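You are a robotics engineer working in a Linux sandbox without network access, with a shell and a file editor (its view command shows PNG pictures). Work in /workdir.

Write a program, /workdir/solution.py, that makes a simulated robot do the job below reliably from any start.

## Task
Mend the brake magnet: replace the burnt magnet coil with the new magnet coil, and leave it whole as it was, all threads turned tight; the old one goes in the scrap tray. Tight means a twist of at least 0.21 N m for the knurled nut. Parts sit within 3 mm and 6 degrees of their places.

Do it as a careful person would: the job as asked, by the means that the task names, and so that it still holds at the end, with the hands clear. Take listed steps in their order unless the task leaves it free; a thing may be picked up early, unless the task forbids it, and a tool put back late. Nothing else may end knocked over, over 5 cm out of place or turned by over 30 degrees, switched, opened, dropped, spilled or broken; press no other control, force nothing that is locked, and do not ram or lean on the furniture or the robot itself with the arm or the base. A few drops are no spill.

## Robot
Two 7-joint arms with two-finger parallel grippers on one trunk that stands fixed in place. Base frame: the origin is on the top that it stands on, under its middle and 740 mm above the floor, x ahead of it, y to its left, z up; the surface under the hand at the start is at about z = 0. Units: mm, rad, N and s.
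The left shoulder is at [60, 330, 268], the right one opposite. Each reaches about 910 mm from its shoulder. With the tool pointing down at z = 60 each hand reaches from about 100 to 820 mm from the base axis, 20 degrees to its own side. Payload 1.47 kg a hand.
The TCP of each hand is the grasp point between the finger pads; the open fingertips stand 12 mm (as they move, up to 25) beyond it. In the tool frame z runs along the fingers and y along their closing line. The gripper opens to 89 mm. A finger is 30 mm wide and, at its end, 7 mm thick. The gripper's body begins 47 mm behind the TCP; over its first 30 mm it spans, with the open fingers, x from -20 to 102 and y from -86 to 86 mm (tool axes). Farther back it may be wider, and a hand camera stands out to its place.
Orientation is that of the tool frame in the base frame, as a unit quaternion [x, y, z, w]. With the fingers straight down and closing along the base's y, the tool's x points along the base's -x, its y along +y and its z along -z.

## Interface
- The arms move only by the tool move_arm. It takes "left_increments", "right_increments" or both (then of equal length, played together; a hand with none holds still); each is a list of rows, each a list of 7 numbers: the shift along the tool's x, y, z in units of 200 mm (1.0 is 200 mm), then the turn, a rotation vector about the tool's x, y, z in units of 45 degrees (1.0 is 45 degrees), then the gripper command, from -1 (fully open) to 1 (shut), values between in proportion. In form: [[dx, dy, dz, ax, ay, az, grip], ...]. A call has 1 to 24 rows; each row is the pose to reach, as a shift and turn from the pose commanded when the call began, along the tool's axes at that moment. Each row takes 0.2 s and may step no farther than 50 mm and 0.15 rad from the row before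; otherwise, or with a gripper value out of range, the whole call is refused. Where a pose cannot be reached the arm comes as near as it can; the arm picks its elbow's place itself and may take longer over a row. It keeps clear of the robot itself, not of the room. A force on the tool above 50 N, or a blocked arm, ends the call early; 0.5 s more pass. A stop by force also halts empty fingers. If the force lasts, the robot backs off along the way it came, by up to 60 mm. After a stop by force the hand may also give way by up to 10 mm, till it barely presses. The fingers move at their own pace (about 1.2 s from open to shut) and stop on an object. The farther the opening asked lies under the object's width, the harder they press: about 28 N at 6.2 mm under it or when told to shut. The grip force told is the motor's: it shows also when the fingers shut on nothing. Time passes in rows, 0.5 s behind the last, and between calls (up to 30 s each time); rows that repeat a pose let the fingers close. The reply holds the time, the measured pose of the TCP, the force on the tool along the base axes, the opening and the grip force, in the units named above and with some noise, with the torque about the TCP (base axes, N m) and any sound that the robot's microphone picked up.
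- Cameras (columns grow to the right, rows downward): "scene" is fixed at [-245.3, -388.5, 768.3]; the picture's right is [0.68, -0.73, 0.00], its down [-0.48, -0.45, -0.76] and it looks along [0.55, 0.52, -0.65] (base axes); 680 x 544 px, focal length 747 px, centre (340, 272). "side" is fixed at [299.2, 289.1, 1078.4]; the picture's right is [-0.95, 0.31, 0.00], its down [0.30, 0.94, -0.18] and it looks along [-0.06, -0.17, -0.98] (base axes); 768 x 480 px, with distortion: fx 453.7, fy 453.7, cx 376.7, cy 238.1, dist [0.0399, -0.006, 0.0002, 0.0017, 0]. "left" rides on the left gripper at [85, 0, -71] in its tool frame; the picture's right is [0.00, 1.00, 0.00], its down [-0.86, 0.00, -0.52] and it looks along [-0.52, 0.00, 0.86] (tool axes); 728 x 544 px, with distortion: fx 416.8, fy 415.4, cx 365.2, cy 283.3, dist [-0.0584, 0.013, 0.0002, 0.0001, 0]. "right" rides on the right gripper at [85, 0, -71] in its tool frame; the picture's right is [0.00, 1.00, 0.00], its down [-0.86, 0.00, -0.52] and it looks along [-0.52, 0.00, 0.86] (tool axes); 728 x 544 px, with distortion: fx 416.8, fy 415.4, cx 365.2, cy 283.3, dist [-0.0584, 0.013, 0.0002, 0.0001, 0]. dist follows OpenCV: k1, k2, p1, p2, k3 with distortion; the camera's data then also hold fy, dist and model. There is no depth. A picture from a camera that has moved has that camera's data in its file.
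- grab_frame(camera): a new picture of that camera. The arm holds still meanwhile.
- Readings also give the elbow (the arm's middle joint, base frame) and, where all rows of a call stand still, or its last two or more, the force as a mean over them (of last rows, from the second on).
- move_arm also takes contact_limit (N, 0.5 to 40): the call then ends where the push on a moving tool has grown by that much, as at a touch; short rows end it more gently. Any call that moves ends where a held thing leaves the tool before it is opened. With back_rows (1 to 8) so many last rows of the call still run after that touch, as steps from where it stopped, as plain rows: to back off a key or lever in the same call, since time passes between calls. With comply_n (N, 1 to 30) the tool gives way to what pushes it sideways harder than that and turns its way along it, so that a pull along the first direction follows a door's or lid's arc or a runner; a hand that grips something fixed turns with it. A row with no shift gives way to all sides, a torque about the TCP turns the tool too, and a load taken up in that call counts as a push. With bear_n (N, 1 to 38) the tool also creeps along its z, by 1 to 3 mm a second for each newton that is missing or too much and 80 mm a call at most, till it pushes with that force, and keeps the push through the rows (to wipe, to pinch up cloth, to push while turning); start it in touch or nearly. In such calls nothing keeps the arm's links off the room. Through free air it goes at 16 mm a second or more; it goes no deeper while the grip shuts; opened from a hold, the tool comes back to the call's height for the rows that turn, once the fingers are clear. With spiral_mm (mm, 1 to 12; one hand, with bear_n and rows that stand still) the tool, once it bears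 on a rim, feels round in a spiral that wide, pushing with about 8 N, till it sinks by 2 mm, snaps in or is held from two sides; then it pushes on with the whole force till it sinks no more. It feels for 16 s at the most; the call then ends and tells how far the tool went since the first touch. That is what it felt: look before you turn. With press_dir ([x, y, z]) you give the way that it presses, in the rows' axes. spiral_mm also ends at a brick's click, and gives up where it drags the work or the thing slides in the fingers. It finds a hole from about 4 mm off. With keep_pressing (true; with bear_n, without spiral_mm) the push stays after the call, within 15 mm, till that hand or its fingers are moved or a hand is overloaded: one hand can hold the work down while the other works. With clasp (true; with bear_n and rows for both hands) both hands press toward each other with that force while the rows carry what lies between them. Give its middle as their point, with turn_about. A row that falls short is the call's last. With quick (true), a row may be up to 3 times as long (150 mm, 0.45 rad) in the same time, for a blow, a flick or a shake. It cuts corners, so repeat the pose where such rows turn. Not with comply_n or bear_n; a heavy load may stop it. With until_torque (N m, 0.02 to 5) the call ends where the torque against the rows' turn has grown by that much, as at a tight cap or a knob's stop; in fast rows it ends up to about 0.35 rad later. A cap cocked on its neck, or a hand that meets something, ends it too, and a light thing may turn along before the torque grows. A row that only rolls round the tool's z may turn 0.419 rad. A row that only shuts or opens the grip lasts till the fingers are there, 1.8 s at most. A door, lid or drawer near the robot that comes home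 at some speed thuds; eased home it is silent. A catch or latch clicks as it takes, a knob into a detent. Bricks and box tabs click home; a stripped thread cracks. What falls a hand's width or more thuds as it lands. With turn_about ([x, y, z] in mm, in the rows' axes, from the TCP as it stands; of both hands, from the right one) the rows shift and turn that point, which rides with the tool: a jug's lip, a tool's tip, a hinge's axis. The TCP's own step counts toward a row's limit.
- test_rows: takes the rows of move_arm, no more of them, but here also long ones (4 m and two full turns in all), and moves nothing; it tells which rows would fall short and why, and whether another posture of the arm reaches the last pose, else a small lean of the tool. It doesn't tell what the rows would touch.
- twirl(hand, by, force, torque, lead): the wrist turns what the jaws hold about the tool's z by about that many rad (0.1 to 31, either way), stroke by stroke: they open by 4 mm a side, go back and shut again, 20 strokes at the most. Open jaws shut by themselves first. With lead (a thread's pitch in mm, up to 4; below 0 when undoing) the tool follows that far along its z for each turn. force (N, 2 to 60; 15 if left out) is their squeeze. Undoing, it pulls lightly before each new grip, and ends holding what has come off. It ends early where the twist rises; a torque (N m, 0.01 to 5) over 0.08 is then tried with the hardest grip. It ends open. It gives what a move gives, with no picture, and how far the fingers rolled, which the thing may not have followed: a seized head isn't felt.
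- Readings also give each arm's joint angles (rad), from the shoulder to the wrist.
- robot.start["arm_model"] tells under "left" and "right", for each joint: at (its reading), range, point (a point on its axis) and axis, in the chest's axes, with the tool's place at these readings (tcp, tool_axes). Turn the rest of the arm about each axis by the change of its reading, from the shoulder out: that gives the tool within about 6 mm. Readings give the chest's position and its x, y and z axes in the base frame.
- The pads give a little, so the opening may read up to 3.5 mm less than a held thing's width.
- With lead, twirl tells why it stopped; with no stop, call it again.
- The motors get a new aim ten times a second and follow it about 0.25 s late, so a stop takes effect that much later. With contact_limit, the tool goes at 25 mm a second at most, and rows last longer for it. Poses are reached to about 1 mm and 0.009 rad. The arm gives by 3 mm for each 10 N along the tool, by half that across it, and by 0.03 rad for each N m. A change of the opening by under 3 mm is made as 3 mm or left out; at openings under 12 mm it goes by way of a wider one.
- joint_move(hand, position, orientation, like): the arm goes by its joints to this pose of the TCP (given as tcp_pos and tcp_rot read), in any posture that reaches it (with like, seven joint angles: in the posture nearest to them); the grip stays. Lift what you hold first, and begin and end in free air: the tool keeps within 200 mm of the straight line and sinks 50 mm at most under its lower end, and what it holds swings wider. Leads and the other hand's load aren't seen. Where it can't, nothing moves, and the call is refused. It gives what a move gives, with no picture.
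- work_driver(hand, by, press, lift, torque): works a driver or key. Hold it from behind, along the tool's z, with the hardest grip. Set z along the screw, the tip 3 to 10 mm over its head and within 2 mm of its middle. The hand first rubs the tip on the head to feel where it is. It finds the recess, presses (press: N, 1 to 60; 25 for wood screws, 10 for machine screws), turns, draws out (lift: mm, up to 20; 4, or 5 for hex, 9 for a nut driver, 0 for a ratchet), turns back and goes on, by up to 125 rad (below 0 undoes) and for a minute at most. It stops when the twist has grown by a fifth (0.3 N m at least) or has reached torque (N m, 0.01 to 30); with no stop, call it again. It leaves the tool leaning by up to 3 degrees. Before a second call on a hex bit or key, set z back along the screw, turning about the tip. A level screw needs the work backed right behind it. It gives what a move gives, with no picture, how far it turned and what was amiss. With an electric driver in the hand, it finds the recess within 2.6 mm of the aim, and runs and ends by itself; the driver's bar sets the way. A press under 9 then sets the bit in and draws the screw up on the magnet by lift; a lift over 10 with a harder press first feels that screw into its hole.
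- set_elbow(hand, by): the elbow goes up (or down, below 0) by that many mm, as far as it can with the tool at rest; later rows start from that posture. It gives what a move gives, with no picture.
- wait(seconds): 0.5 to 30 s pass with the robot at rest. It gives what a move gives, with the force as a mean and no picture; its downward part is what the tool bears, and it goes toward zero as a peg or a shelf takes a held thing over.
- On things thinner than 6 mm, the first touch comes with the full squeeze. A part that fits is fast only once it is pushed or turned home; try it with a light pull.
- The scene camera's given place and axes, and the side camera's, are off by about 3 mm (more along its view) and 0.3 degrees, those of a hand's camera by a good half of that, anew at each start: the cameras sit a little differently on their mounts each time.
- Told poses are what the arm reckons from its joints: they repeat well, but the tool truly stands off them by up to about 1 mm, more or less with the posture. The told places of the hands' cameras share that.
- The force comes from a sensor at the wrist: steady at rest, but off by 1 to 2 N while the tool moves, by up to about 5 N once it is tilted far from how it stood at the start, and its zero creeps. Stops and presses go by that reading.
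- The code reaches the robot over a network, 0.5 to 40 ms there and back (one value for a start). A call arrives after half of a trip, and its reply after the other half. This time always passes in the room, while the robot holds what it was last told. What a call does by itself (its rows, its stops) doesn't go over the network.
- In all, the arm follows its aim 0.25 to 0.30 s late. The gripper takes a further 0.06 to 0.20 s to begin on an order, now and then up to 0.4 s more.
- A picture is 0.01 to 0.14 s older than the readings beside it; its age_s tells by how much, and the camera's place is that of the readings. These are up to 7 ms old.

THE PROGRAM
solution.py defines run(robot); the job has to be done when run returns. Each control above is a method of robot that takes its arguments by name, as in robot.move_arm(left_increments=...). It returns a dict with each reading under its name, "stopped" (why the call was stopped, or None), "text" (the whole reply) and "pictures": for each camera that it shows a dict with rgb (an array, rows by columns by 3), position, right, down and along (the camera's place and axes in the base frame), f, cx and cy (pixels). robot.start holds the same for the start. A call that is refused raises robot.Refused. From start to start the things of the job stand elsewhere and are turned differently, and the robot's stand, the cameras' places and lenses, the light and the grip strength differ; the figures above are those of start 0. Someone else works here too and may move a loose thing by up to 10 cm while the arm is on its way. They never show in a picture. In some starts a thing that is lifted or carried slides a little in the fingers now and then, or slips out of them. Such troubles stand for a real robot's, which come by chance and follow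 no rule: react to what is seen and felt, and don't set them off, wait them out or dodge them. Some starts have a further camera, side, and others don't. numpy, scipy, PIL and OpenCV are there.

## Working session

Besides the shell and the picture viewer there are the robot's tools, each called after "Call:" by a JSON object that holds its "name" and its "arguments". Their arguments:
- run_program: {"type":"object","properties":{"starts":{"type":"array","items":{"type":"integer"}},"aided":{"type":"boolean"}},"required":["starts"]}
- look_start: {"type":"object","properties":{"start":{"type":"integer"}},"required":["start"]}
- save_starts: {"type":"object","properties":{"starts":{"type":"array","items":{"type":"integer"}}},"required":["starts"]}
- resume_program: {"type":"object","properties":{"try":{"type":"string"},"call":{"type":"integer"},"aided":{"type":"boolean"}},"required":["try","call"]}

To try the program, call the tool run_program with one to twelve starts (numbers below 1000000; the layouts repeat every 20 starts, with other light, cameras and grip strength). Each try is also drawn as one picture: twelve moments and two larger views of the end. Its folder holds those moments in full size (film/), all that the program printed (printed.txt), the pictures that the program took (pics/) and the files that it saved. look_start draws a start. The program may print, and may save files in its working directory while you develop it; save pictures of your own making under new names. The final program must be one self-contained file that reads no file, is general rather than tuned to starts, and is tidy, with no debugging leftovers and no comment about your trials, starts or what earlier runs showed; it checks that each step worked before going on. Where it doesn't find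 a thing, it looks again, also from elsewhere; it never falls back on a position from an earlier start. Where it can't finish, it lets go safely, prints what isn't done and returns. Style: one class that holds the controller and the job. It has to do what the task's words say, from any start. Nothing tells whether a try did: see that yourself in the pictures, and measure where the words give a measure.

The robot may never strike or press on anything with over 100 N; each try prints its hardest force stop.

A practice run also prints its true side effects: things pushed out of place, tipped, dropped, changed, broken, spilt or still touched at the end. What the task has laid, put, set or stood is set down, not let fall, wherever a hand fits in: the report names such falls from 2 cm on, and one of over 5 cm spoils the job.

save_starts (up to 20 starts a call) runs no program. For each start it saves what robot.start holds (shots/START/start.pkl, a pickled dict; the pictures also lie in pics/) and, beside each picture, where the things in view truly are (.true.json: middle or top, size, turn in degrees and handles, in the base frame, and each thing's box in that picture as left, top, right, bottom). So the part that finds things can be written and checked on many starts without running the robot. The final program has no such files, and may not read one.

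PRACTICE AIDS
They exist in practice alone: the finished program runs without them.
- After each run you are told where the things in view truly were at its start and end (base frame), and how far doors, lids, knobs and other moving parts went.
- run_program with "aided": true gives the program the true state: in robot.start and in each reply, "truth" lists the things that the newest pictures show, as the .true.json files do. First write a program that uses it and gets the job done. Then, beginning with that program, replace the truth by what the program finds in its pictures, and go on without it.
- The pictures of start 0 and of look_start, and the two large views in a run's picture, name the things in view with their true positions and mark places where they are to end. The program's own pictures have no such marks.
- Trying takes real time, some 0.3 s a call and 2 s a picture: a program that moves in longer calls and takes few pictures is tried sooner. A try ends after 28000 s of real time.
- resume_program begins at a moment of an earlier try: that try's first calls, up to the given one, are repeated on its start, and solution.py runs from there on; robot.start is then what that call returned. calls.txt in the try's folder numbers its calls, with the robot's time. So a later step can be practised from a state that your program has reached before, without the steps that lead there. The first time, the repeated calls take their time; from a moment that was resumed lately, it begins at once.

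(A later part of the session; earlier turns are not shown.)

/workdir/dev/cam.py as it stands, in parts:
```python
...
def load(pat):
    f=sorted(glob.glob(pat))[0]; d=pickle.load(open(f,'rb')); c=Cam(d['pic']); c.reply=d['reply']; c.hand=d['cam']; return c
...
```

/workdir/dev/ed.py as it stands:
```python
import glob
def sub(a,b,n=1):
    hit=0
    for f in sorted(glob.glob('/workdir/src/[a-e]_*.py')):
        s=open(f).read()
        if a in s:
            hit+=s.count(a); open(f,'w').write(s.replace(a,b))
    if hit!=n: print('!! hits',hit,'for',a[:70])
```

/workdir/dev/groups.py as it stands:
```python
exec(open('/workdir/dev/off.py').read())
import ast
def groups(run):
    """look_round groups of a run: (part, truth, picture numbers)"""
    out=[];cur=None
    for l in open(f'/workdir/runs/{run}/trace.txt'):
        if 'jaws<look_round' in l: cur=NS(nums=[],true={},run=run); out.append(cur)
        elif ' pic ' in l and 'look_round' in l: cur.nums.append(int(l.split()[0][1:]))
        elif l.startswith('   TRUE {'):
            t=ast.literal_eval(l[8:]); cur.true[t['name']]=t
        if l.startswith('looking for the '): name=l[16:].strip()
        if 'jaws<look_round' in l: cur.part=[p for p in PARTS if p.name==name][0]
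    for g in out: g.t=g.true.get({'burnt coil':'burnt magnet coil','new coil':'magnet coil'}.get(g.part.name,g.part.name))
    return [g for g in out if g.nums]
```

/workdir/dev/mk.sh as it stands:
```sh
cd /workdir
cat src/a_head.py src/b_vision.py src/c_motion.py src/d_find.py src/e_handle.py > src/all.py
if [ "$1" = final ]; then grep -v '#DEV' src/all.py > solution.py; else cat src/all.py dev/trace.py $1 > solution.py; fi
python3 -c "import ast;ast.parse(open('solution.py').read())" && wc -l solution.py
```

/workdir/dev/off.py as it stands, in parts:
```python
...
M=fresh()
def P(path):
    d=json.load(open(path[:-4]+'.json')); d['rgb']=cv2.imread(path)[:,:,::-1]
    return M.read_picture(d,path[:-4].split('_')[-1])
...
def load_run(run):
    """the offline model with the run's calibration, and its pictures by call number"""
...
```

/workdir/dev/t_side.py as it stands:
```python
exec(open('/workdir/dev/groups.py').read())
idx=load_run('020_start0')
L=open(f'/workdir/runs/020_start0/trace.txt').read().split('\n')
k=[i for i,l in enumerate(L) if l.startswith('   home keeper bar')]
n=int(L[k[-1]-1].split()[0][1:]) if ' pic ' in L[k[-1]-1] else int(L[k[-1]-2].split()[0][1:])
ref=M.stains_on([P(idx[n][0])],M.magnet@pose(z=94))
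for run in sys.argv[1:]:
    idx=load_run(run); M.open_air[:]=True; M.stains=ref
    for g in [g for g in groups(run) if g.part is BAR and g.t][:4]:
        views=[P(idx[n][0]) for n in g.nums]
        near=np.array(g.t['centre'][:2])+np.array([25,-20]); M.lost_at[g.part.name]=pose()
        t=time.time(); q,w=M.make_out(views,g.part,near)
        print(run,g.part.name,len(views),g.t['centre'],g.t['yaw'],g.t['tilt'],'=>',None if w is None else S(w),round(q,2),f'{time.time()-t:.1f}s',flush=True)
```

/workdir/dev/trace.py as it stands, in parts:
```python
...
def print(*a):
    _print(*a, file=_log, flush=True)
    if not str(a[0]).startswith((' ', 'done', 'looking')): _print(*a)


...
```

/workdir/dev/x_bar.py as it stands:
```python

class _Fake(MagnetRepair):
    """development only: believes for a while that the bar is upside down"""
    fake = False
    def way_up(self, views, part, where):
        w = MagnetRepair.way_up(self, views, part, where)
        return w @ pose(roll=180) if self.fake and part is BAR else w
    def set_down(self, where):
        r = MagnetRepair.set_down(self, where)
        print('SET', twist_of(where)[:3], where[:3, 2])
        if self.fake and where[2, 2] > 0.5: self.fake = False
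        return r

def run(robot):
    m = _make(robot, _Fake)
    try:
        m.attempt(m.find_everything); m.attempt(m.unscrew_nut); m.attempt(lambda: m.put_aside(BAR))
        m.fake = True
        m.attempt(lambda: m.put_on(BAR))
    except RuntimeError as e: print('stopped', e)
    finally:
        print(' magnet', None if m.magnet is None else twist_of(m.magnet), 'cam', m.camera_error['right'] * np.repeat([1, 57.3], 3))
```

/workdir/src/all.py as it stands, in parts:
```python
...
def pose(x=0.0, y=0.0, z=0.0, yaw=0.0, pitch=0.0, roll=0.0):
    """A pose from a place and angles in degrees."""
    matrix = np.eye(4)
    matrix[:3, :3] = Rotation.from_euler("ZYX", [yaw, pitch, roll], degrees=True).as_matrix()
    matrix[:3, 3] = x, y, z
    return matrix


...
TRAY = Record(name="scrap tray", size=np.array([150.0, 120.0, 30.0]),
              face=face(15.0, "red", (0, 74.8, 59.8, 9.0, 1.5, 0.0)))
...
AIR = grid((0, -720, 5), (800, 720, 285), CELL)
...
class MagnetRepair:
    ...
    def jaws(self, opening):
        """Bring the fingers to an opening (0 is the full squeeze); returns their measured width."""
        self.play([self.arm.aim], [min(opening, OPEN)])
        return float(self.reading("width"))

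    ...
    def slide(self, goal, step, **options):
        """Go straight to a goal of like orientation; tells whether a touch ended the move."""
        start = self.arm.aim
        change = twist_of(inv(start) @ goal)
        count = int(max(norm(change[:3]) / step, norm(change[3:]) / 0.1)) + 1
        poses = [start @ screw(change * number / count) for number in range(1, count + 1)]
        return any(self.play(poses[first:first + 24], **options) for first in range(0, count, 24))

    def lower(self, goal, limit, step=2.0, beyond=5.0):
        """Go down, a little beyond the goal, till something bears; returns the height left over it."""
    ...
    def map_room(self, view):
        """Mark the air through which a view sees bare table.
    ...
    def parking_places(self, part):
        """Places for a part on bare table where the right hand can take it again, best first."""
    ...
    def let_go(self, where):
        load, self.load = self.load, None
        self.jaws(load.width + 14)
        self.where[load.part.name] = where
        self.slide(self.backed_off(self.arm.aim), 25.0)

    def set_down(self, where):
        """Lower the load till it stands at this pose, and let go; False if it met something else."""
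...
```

View /workdir/view/m.png

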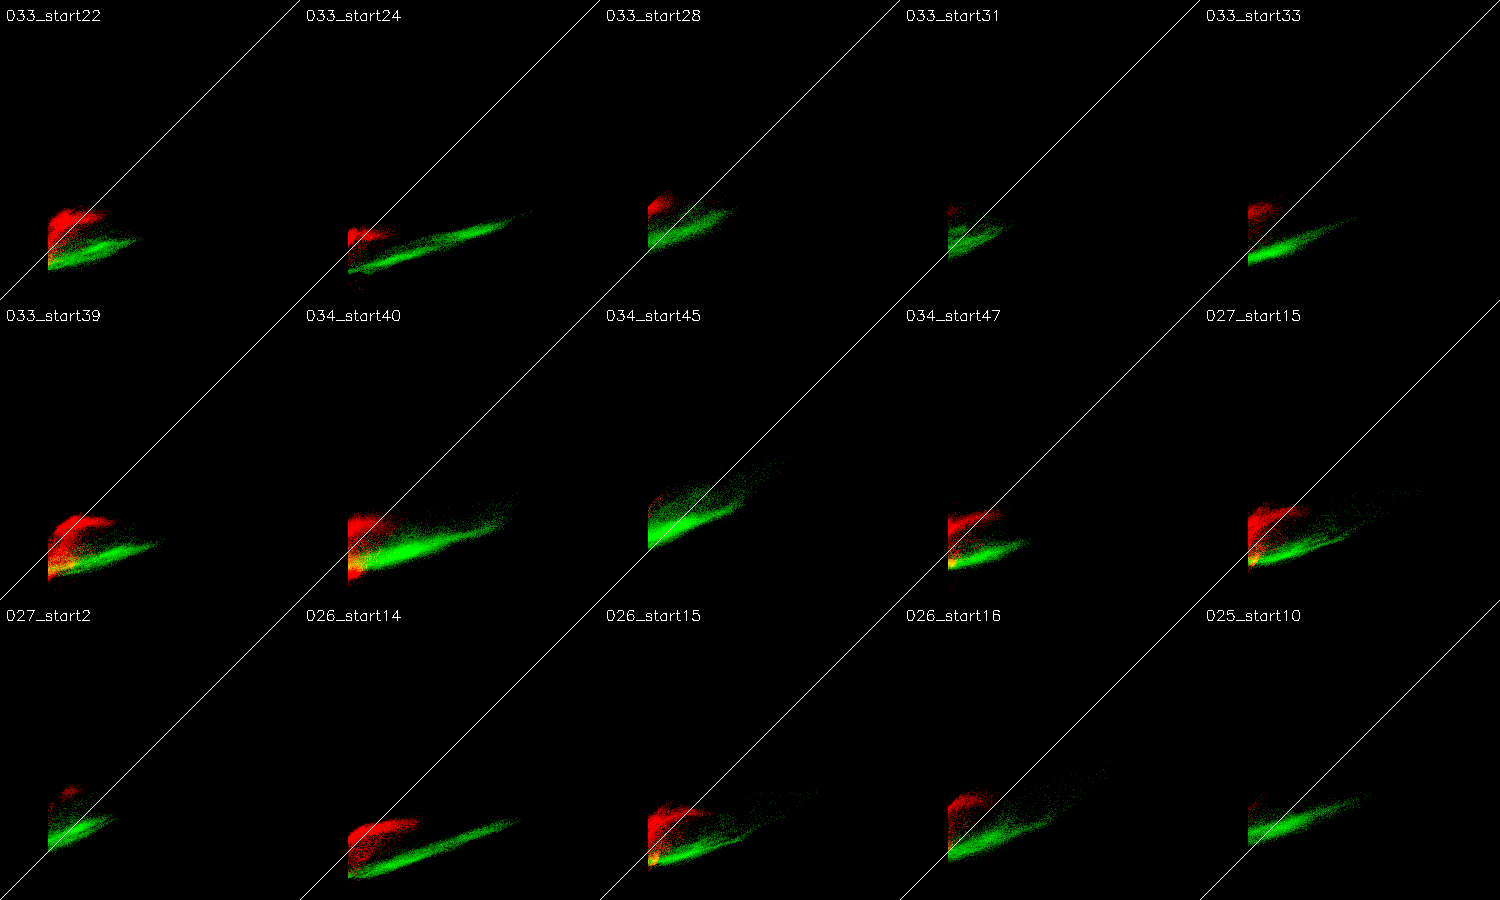

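```bash
cd /workdir; python3 dev/t_map.py 035_start22 500; cp view/m.png view/m1.png; cat > /tmp/p2.py <<'E'
import sys; sys.path.insert(0,'/workdir/dev')
from ed import sub
sub('''        light = green - (np.median(green[table]) if table.any() else 4.8)
''','''        light, olive = (layer - (np.median(layer[table]) if table.any() else usual)
                        for layer, usual in ((green, 4.8), (warm - cool / 3, 0.1)))
''')
sub('''colours = {"table": table,''','''colours = {"table": table & (cv2.GaussianBlur(olive, (0, 0), 1.5) < 0.055),''')
E
python3 /tmp/p2.py; python3 dev/t_map.py 035_start22 500; python3 -c "
import cv2,numpy as np
cv2.imwrite('view/m2.png',np.vstack([cv2.imread('view/m1.png'),cv2.imread('view/m.png')]))"
```

```text
13.485748767852783
13.62086296081543
```

View /workdir/view/m2.png

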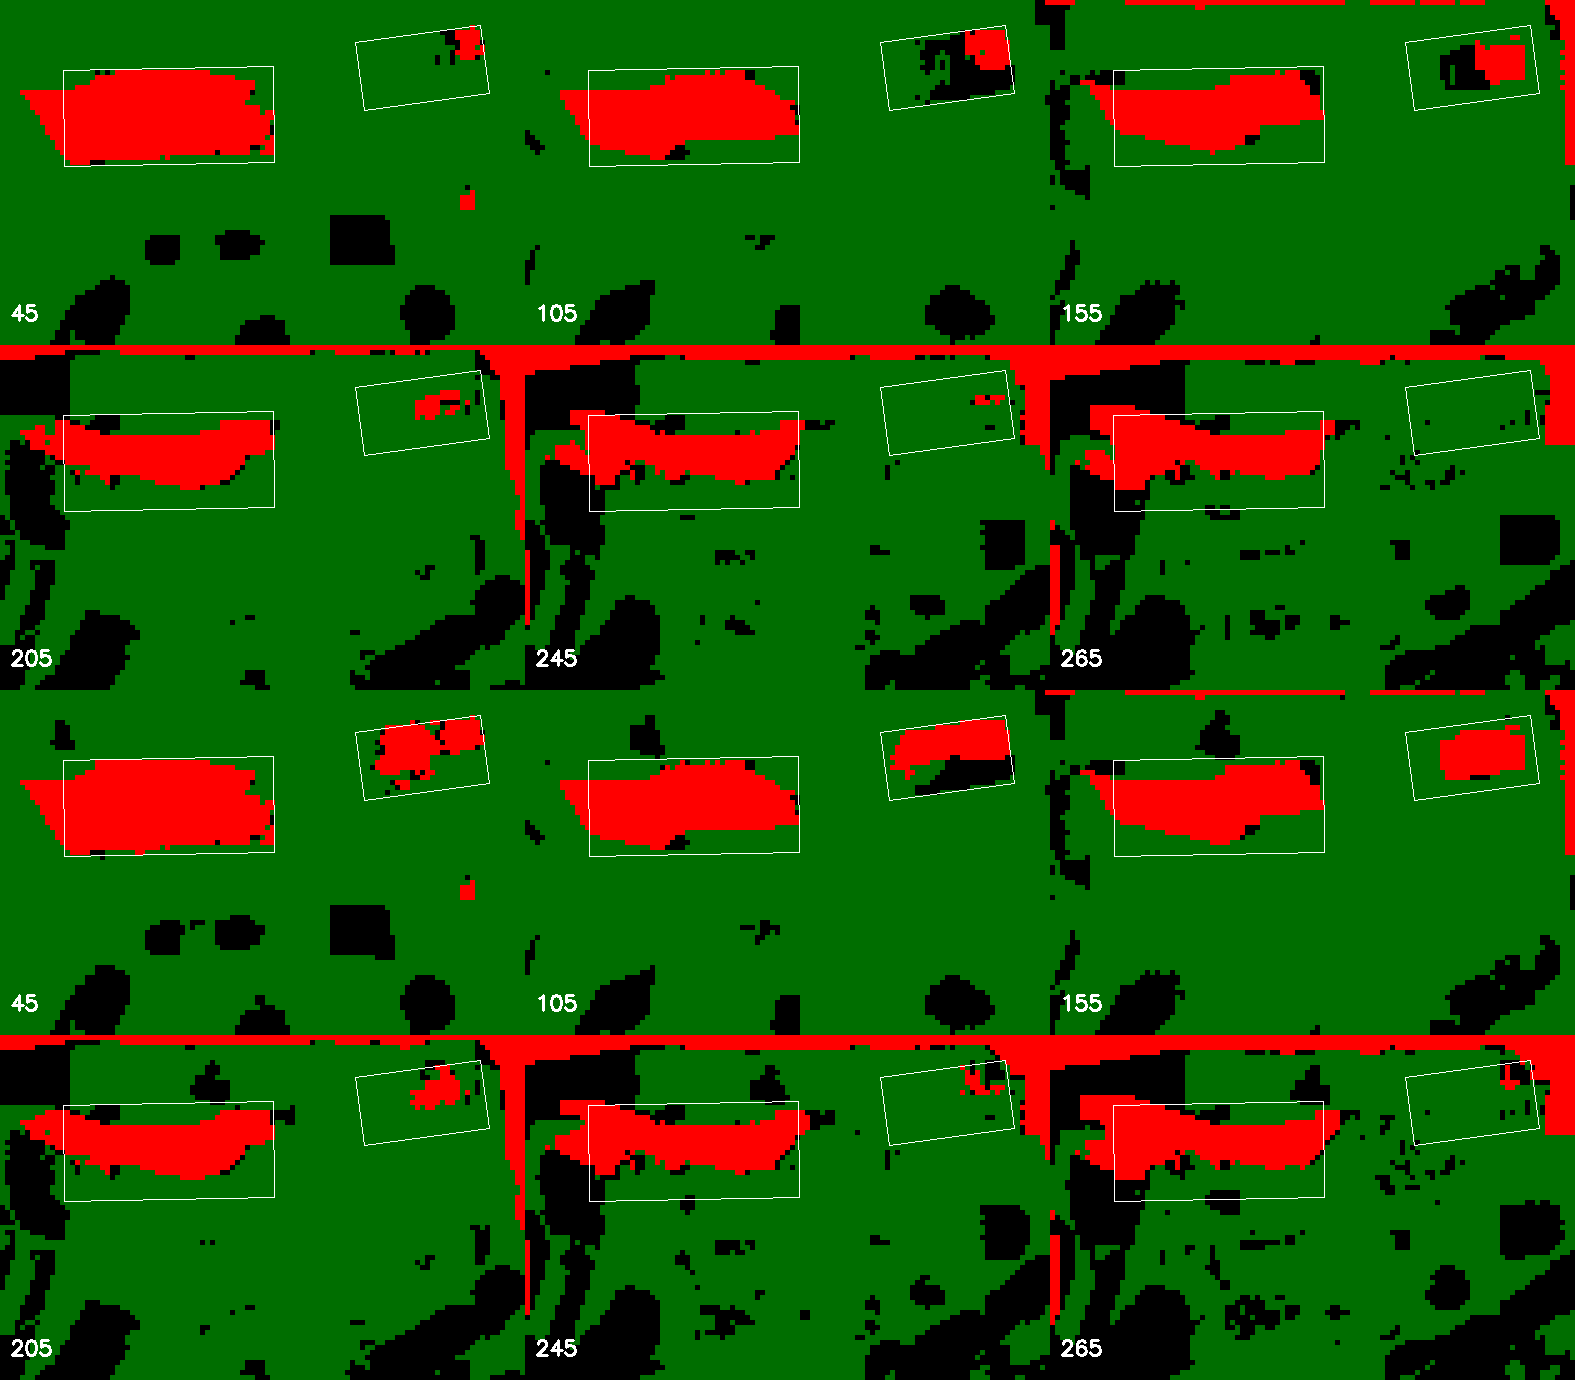

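```bash
cd /workdir; cat > /tmp/p3.py <<'E'
import sys; sys.path.insert(0,'/workdir/dev')
from ed import sub
sub('''        """Fit a part to the views together; returns its pose and how well the best three bear it out."""
''','''        """Fit a part to the views together; returns its pose and how well the best three bear it out.

        Plain flanks count only if a face with holes is made out as well.
        """
''')
sub('''        return where, sum(sorted(scores)[-3:]) / min(3, len(views))
''','''        holed = max(score * (shape is part.face) for score, (_, shape, _) in zip(scores, sightings))
        print("       holed", round(holed, 2))  #DEV
        return where, min(1.0, holed / 0.2) * sum(sorted(scores)[-3:]) / min(3, len(views))
''')
sub('''    def set_down(self, where):
        """Lower the load till it stands at this pose, and let go; False if it met something else."""
''','''    def set_down(self, where, slack=12.0):
        """Lower the load till it stands at this pose, and let go; False if it bears too far over it."""
''')
sub('''        if self.lower(pose(z=14) @ goal, 4.0, step=5.0, beyond=0.0) > 3 or self.lower(goal, 3.0, beyond=12.0) > 12:
            self.slide(pose(z=55) @ goal, 10.0)
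            return False
        self.let_go(where)
        if abs(where[2, 2]) < 0.999:
''','''        height = self.lower(pose(z=14) @ goal, 4.0, step=5.0, beyond=0.0) + 14
        if height < 17:
            height = self.lower(goal, 3.0, beyond=12.0)
        if height > slack:
            self.slide(pose(z=55) @ goal, 10.0)
            return False
        self.let_go(where)
        if abs(where[2, 2]) < 0.999 or height > 12:
''')
sub('''        """Set the load down on a free piece of the table."""
        part = self.load.part
        places = list(islice(self.parking_places(part), 40))
''','''        """Set the load down on a free piece of the table.

        If it bears too early in one place after another, it has slid out of the fingers that far.
        """
        part, slack = self.load.part, 12.0
        places = list(islice(self.parking_places(part), 40))
''')
sub('''            if where is not None and self.set_down(where):
                return
''','''            if where is not None:
                if self.set_down(where, slack):
                    return
                slack += 15.0
''')
sub('''(depth / 4 if jaws[2, 1] else''','''(1 + depth / 4 if jaws[2, 1] else''')
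E
python3 /tmp/p3.py; sh dev/mk.sh; sed -i 's/\[:4\]:$/[:8]:/' dev/t_side.py; python3 dev/t_side.py 035_start22 035_start24 2>&1 | grep -v likeness | awk '/holed/{h=$2;next} /candidate|level/{ if ($NF>0.1) print $0, "holed", h; next} {print}' | cut -c1-170
```

```text
1543 solution.py
Still running in the background as job /tmp/bash_jobs.1000/2ba3fe8e1773 (pid 8437).
```

```bash
cd /workdir; cat > dev/t_free.py <<'E'
exec(open('/workdir/dev/off.py').read())
for run in sys.argv[1:]:
    out=[]
    for old in (1,0):
        idx=load_run(run); M.where[TRAY.name]=pose(5,-250,15)@M.magnet
        for n,(p,w) in idx.items():
            if 'find_everything' not in w and 'gauge' not in w: break
            v=P(p)
            if old:
                r,g,b=cv2.split(v.tones); c,wm=g-r,g-b; v.colours['table']=(c>0.16)&(wm>0.15*c)&(wm<c+0.15)&(g>3.8)
            M.map_room(v)
        near=norm(AIR[...,:2]-M.magnet[:2,3],axis=-1)<230
        out+=[int((M.strange&near).sum()), int((M.open_air&near)[:,:,0].sum())]
    print(run,'strange',out[0],'->',out[2],' bare',out[1],'->',out[3],flush=True)
E
python3 dev/t_free.py 033_start22 033_start24 033_start28 033_start31 033_start33 033_start39 034_start40 034_start45 027_start2 025_start10
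```

```text
033_start22 strange 1925 -> 2113  bare 1292 -> 1209
033_start24 strange 1261 -> 1648  bare 1506 -> 1477
033_start28 strange 266 -> 318  bare 1222 -> 1201
033_start31 strange 2427 -> 2484  bare 1007 -> 939
033_start33 strange 523 -> 624  bare 1433 -> 1334
033_start39 strange 383 -> 422  bare 1389 -> 1342
034_start40 strange 281 -> 569  bare 1497 -> 1440
034_start45 strange 269 -> 341  bare 1227 -> 1106
027_start2 strange 2105 -> 2383  bare 1287 -> 1148
025_start10 strange 3834 -> 4042  bare 1317 -> 1221
```

```bash
cat /tmp/bash_jobs.1000/2ba3fe8e1773/stdout /tmp/bash_jobs.1000/2ba3fe8e1773/stderr | tail -70
```

```text
1543 solution.py
   candidate [ 380.7  -129.13   56.79] [-0.02 -1.   -0.01] True 0.57 holed 0.34
035_start22 keeper bar 6 [381.0, -130.0, 56.0] 90.0 90 => [ 380.7  -129.13   56.79] [  95.91   89.45 -172.72] 0.57 49.8s
   candidate [ 536.84 -208.97   52.52] [-0.98 -0.17 -0.01] True 0.15 holed 0.07
   candidate [ 538.38 -354.67   16.41] [0.99 0.13 0.01] True 0.26 holed 0.18
   candidate [ 545.78 -345.33   62.69] [-0.46 -0.73  0.52] False 0.13 holed 0.17
   candidate [ 539.74 -350.55   68.55] [-0.57 -0.4   0.72] False 0.12 holed 0.23
035_start22 keeper bar 6 [558.0, -207.0, 54.0] 8.0 113 => [ 538.38 -354.67   16.41] [97.51  0.91 89.59] 0.26 110.0s
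   candidate [ 722.04 -148.3     5.04] [-0.06 -0.01  1.  ] True 0.17 holed 0.21
   candidate [ 512.23 -306.72   95.5 ] [0.01 0.01 1.  ] False 0.24 holed 0.28
   candidate [ 526.45 -288.39   17.87] [-0.98 -0.17 -0.03] True 0.12 holed 0.09
   candidate [ 538.1  -204.08   51.21] [-0.99 -0.16 -0.05] False 0.15 holed 0.06
035_start22 keeper bar 6 [558.0, -203.0, 54.0] 8.0 114 => [ 722.04 -148.3     5.04] [ 90.96  -0.45 176.52] 0.17 115.2s
   candidate [ 545.02 -358.92    9.35] [ 0.03 -0.04  1.  ] True 0.19 holed 0.16
       level [ 545.53 -358.89    8.  ] 0.18 holed 0.17
   candidate [ 514.78 -309.32   92.85] [ 0.05 -0.06  1.  ] False 0.22 holed 0.27
   candidate [ 535.25 -204.61   49.83] [-0.98 -0.18 -0.02] False 0.11 holed 0.05
   candidate [ 516.82 -329.89   76.97] [-0.94 -0.03  0.33] False 0.26 holed 0.3
035_start22 keeper bar 6 [558.0, -203.0, 54.0] 8.0 114 => [ 545.53 -358.89    8.  ] [  98.11   -0.   -180.  ] 0.2 131.3s
035_start22 keeper bar 3 [558.0, -203.0, 54.0] 8.0 114 => None 0.0 0.9s
   candidate [ 545.65 -356.05   17.58] [-0.99 -0.17 -0.02] True 0.19 holed 0.17
   candidate [ 543.72 -335.27   15.68] [-0.99 -0.16 -0.  ] True 0.16 holed 0.12
   candidate [ 563.15 -308.86   57.56] [-0.56 -0.43  0.71] False 0.11 holed 0.16
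035_start22 keeper bar 6 [558.0, -203.0, 54.0] 8.0 114 => [ 545.65 -356.05   17.58] [99.77 -2.35 89.13] 0.19 129.1s
   candidate [ 522.48 -355.35   91.71] [-0.06 -0.    1.  ] False 0.18 holed 0.22
   candidate [ 550.33 -361.     17.67] [-0.99 -0.16 -0.02] True 0.14 holed 0.12
   candidate [ 535.72 -206.07   51.71] [-0.99 -0.14 -0.  ] True 0.15 holed 0.1
035_start22 keeper bar 6 [558.0, -203.0, 54.0] 8.0 114 => [ 535.72 -206.07   51.71] [94.81 89.16 86.92] 0.15 142.0s
   candidate [ 523.29 -312.81   92.73] [-0.09 -0.01  1.  ] False 0.13 holed 0.13
   candidate [ 543.64 -354.09   17.49] [-0.99 -0.17  0.01] True 0.27 holed 0.2
   candidate [ 541.65 -332.75   15.36] [-0.98 -0.17  0.02] True 0.24 holed 0.15
   candidate [ 547.46 -371.05   15.18] [-0.99 -0.16  0.02] True 0.28 holed 0.2
   candidate [ 561.03 -318.43   61.36] [-0.67 -0.04  0.74] False 0.14 holed 0.24
   candidate [ 563.08 -308.78   57.07] [-0.55 -0.41  0.73] False 0.13 holed 0.22
035_start22 keeper bar 6 [558.0, -203.0, 54.0] 8.0 114 => [ 547.46 -371.05   15.18] [98.93 -0.88 91.35] 0.28 126.7s
   candidate [447.75  79.22  10.91] [-0.27 -0.03  0.96] True 0.15 holed 0.13
   candidate [280.23 109.79  55.97] [-0.87 -0.5  -0.  ] True 0.58 holed 0.59
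035_start24 keeper bar 5 [280.0, 111.0, 56.0] 13.0 90 => [280.23 109.79  55.97] [  66.2    89.87 -143.48] 0.58 27.2s
   candidate [277.65 106.82   6.49] [0.   0.01 1.  ] True 0.71 holed 0.78
       level [277.25 107.53   7.99] 0.7 holed 0.71
035_start24 keeper bar 5 [277.0, 108.0, 8.0] 30.0 180 => [277.25 107.53   7.99] [  29.66   -0.   -180.  ] 0.8 7.5s
   candidate [289.41 118.65  55.6 ] [-0.01 -1.    0.01] True 0.46 holed 0.48
   candidate [289.41 118.66  55.6 ] [-0.01 -1.    0.01] True 0.46 holed 0.48
035_start24 keeper bar 6 [289.0, 120.0, 56.0] 69.0 90 => [289.41 118.65  55.6 ] [-128.84   89.6   141.55] 0.46 116.6s
   candidate [285.64 120.58   7.21] [-0.   -0.01  1.  ] True 0.81 holed 0.83
       level [285.59 120.49   7.98] 0.77 holed 0.78
035_start24 keeper bar 6 [285.0, 122.0, 8.0] 0.0 0 => [285.59 120.49   7.98] [-0.3 -0.   0. ] 0.89 9.6s
```

```bash
cd /workdir; sh dev/mk.sh dev/x_bar.py
```

```text
1565 solution.py
```

Call:
{"name": "run_program", "arguments": {"starts": [22,31,30], "aided": true}}

```text
start 22: the program crashed; ended at 183 s after 92 calls; force stops 0; side effects: brake nut is still touched; picture: runs/037_start22/film.png
truly, at the start (base frame, mm): magnet coil middle [184.0, 199.0, 24.0], turned 171.0 degrees; keeper bar middle [195.0, 50.0, 94.0], turned -90.0 degrees; knurled nut middle [195.0, 50.0, 109.0], turned -90.0 degrees; burnt magnet coil middle [195.0, 50.0, 58.0], turned -90.0 degrees; scrap tray top [200.0, -200.0, 4.0], turned -90.0 degrees; leaflet middle [452.0, 187.0, 133.0], turned -89.0 degrees; scrap tray middle [200.0, -200.0, 15.0], turned -90.0 degrees; brake motor middle [549.0, -320.0, 82.0], turned -82.0 degrees
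truly, at the end (base frame, mm): magnet coil middle [184.0, 199.0, 24.0], turned 171.0 degrees; keeper bar middle [195.0, 50.0, 94.0], turned -90.0 degrees; knurled nut middle [197.0, 50.0, 151.0], turned 69.0 degrees; burnt magnet coil middle [195.0, 50.0, 58.0], turned -90.0 degrees; scrap tray top [200.0, -200.0, 4.0], turned -90.0 degrees; leaflet middle [452.0, 187.0, 133.0], turned -89.0 degrees; scrap tray middle [200.0, -200.0, 15.0], turned -90.0 degrees
Traceback (most recent call last):
  File "solution.py", line 1560, in run
    m.attempt(m.find_everything); m.attempt(m.unscrew_nut); m.attempt(lambda: m.put_aside(BAR))
                                  ~~~~~~~~~^^^^^^^^^^^^^^^
  File "solution.py", line 1453, in attempt
    return step()
  File "solution.py", line 1367, in unscrew_nut
    self.put_aside(NUT)
    ~~~~~~~~~~~~~~^^^^^
  File "solution.py", line 1188, in put_aside
    self.park()
    ~~~~~~~~~^^
  File "solution.py", line 1179, in park
    if self.set_down(where, slack):
       ~~~~~~~~~~~~~^^^^^^^^^^^^^^
TypeError: _Fake.set_down() takes 2 positional arguments but 3 were given

start 31: the program crashed; ended at 217 s after 101 calls; force stops 0; side effects: brake nut is still touched; picture: runs/037_start31/film.png
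truly, at the start (base frame, mm): magnet coil middle [137.0, 220.0, 24.0], turned -67.0 degrees; keeper bar middle [145.0, 50.0, 94.0], turned -90.0 degrees; knurled nut middle [145.0, 50.0, 109.0], turned -90.0 degrees; burnt magnet coil middle [145.0, 50.0, 58.0], turned -90.0 degrees; scrap tray top [150.0, -200.0, 4.0], turned -90.0 degrees; brake motor middle [499.0, -320.0, 82.0], turned -82.0 degrees; leaflet middle [399.0, 69.0, 133.0], turned -111.0 degrees; end shield middle [225.0, -430.0, 12.0], turned 4.0 degrees
truly, at the end (base frame, mm): magnet coil middle [137.0, 220.0, 24.0], turned -67.0 degrees; keeper bar middle [145.0, 50.0, 94.0], turned -90.0 degrees; knurled nut middle [146.0, 49.0, 151.0], turned 65.0 degrees; burnt magnet coil middle [145.0, 50.0, 58.0], turned -90.0 degrees; scrap tray top [150.0, -200.0, 4.0], turned -90.0 degrees; leaflet middle [399.0, 69.0, 133.0], turned -111.0 degrees; scrap tray middle [150.0, -200.0, 15.0], turned -90.0 degrees
Traceback (most recent call last):
  File "solution.py", line 1560, in run
    m.attempt(m.find_everything); m.attempt(m.unscrew_nut); m.attempt(lambda: m.put_aside(BAR))
                                  ~~~~~~~~~^^^^^^^^^^^^^^^
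  File "solution.py", line 1453, in attempt
    return step()
  File "solution.py", line 1367, in unscrew_nut
    self.put_aside(NUT)
    ~~~~~~~~~~~~~~^^^^^
  File "solution.py", line 1188, in put_aside
    self.park()
    ~~~~~~~~~^^
  File "solution.py", line 1179, in park
    if self.set_down(where, slack):
       ~~~~~~~~~~~~~^^^^^^^^^^^^^^
TypeError: _Fake.set_down() takes 2 positional arguments but 3 were given

start 30: the program crashed; ended at 183 s after 91 calls; force stops 0; side effects: brake nut is still touched; picture: runs/037_start30/film.png
truly, at the start (base frame, mm): magnet coil middle [273.0, 303.0, 24.0], turned 6.0 degrees; keeper bar middle [245.0, 0.0, 94.0], turned -90.0 degrees; knurled nut middle [245.0, 0.0, 109.0], turned -90.0 degrees; burnt magnet coil middle [245.0, 0.0, 58.0], turned -90.0 degrees; scrap tray top [250.0, -250.0, 4.0], turned -90.0 degrees; leaflet middle [497.0, 5.0, 133.0], turned -88.0 degrees; scrap tray middle [250.0, -250.0, 15.0], turned -90.0 degrees
truly, at the end (base frame, mm): magnet coil middle [273.0, 303.0, 24.0], turned 6.0 degrees; keeper bar middle [245.0, 0.0, 94.0], turned -90.0 degrees; knurled nut middle [246.0, 1.0, 151.0], turned 65.0 degrees; burnt magnet coil middle [245.0, 0.0, 58.0], turned -90.0 degrees; scrap tray top [250.0, -250.0, 4.0], turned -90.0 degrees; leaflet middle [497.0, 5.0, 133.0], turned -88.0 degrees; scrap tray middle [250.0, -250.0, 15.0], turned -90.0 degrees
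Traceback (most recent call last):
  File "solution.py", line 1560, in run
    m.attempt(m.find_everything); m.attempt(m.unscrew_nut); m.attempt(lambda: m.put_aside(BAR))
                                  ~~~~~~~~~^^^^^^^^^^^^^^^
  File "solution.py", line 1453, in attempt
    return step()
  File "solution.py", line 1367, in unscrew_nut
    self.put_aside(NUT)
    ~~~~~~~~~~~~~~^^^^^
  File "solution.py", line 1188, in put_aside
    self.park()
    ~~~~~~~~~^^
  File "solution.py", line 1179, in park
    if self.set_down(where, slack):
       ~~~~~~~~~~~~~^^^^^^^^^^^^^^
TypeError: _Fake.set_down() takes 2 positional arguments but 3 were given
```

```bash
cd /workdir; sed -i 's/def set_down(self, where):/def set_down(self, where, *a):/; s/MagnetRepair.set_down(self, where)/MagnetRepair.set_down(self, where, *a)/' dev/x_bar.py; sh dev/mk.sh dev/x_bar.py
```

```text
1565 solution.py
```

Call:
{"name": "run_program", "arguments": {"starts": [22,31,30], "aided": true}}

```text
start 22: the program ran to its end; ended at 605 s after 335 calls; force stops 0; side effects: none; picture: runs/038_start22/film.png
truly, at the start (base frame, mm): magnet coil middle [184.0, 199.0, 24.0], turned 171.0 degrees; keeper bar middle [195.0, 50.0, 94.0], turned -90.0 degrees; knurled nut middle [195.0, 50.0, 109.0], turned -90.0 degrees; burnt magnet coil middle [195.0, 50.0, 58.0], turned -90.0 degrees; scrap tray top [200.0, -200.0, 4.0], turned -90.0 degrees; leaflet middle [452.0, 187.0, 133.0], turned -89.0 degrees; scrap tray middle [200.0, -200.0, 15.0], turned -90.0 degrees; brake motor middle [549.0, -320.0, 82.0], turned -82.0 degrees
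truly, at the end (base frame, mm): magnet coil middle [184.0, 199.0, 24.0], turned 171.0 degrees; keeper bar middle [195.0, 50.0, 94.0], turned -90.0 degrees; knurled nut middle [300.0, 19.0, 7.0], turned 39.0 degrees; burnt magnet coil middle [195.0, 50.0, 58.0], turned -90.0 degrees; scrap tray top [200.0, -200.0, 4.0], turned -90.0 degrees; scrap tray middle [200.0, -200.0, 15.0], turned -90.0 degrees; leaflet middle [452.0, 187.0, 133.0], turned -89.0 degrees
SET [300.  20.   7.] [-0. -0.  1.]
SET [ 380. -130.    8.] [0. 0. 1.]
trying again: the keeper bar was missed
SET [ 380. -190.   56.] [ 0.5   0.87 -0.  ]
SET [ 390.   -180.     23.42] [0.14 0.24 0.96]
SET [ 380. -190.   56.] [ 0.5  -0.87 -0.  ]
SET [ 380.   -190.     23.42] [ 0.14 -0.24  0.96]

start 31: the program ran to its end; ended at 656 s after 348 calls; force stops 0; side effects: none; picture: runs/038_start31/film.png
truly, at the start (base frame, mm): magnet coil middle [137.0, 220.0, 24.0], turned -67.0 degrees; keeper bar middle [145.0, 50.0, 94.0], turned -90.0 degrees; knurled nut middle [145.0, 50.0, 109.0], turned -90.0 degrees; burnt magnet coil middle [145.0, 50.0, 58.0], turned -90.0 degrees; scrap tray top [150.0, -200.0, 4.0], turned -90.0 degrees; brake motor middle [499.0, -320.0, 82.0], turned -82.0 degrees; leaflet middle [399.0, 69.0, 133.0], turned -111.0 degrees; end shield middle [225.0, -430.0, 12.0], turned 4.0 degrees
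truly, at the end (base frame, mm): magnet coil middle [137.0, 220.0, 24.0], turned -67.0 degrees; keeper bar middle [145.0, 50.0, 94.0], turned -90.0 degrees; knurled nut middle [251.0, 170.0, 7.0], turned 60.0 degrees; burnt magnet coil middle [145.0, 50.0, 58.0], turned -90.0 degrees; scrap tray top [150.0, -200.0, 4.0], turned -90.0 degrees; leaflet middle [399.0, 69.0, 133.0], turned -111.0 degrees; scrap tray middle [150.0, -200.0, 15.0], turned -90.0 degrees
SET [250. 170.   7.] [-0. -0.  1.]
SET [270. 220.   8.] [0. 0. 1.]
SET [ 280. -240.    8.] [0. 0. 1.]
SET [ 310. -250.   56.] [ 0.87 -0.5  -0.  ]
SET [ 350.  -230.    38.3] [0.27 0.47 0.84]
SET [ 320.   -260.     56.43] [ 0.86 -0.5  -0.07]
SET [ 350.   -230.     36.95] [0.27 0.47 0.84]

start 30: the program ran to its end; ended at 384 s after 223 calls; force stops 0; side effects: none; picture: runs/038_start30/film.png
truly, at the start (base frame, mm): magnet coil middle [273.0, 303.0, 24.0], turned 6.0 degrees; keeper bar middle [245.0, 0.0, 94.0], turned -90.0 degrees; knurled nut middle [245.0, 0.0, 109.0], turned -90.0 degrees; burnt magnet coil middle [245.0, 0.0, 58.0], turned -90.0 degrees; scrap tray top [250.0, -250.0, 4.0], turned -90.0 degrees; leaflet middle [497.0, 5.0, 133.0], turned -88.0 degrees; scrap tray middle [250.0, -250.0, 15.0], turned -90.0 degrees
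truly, at the end (base frame, mm): magnet coil middle [273.0, 303.0, 24.0], turned 6.0 degrees; keeper bar middle [245.0, 0.0, 94.0], turned -90.0 degrees; knurled nut middle [249.0, 160.0, 7.0], turned 74.0 degrees; burnt magnet coil middle [245.0, 0.0, 58.0], turned -90.0 degrees; scrap tray top [250.0, -250.0, 4.0], turned -90.0 degrees; leaflet middle [497.0, 5.0, 133.0], turned -88.0 degrees; scrap tray middle [250.0, -250.0, 15.0], turned -90.0 degrees
SET [250. 160.   7.] [-0. -0.  1.]
trying again: the keeper bar slipped out of the fingers
trying again: the keeper bar slipped out of the fingers
trying again: the keeper bar slipped out of the fingers
```

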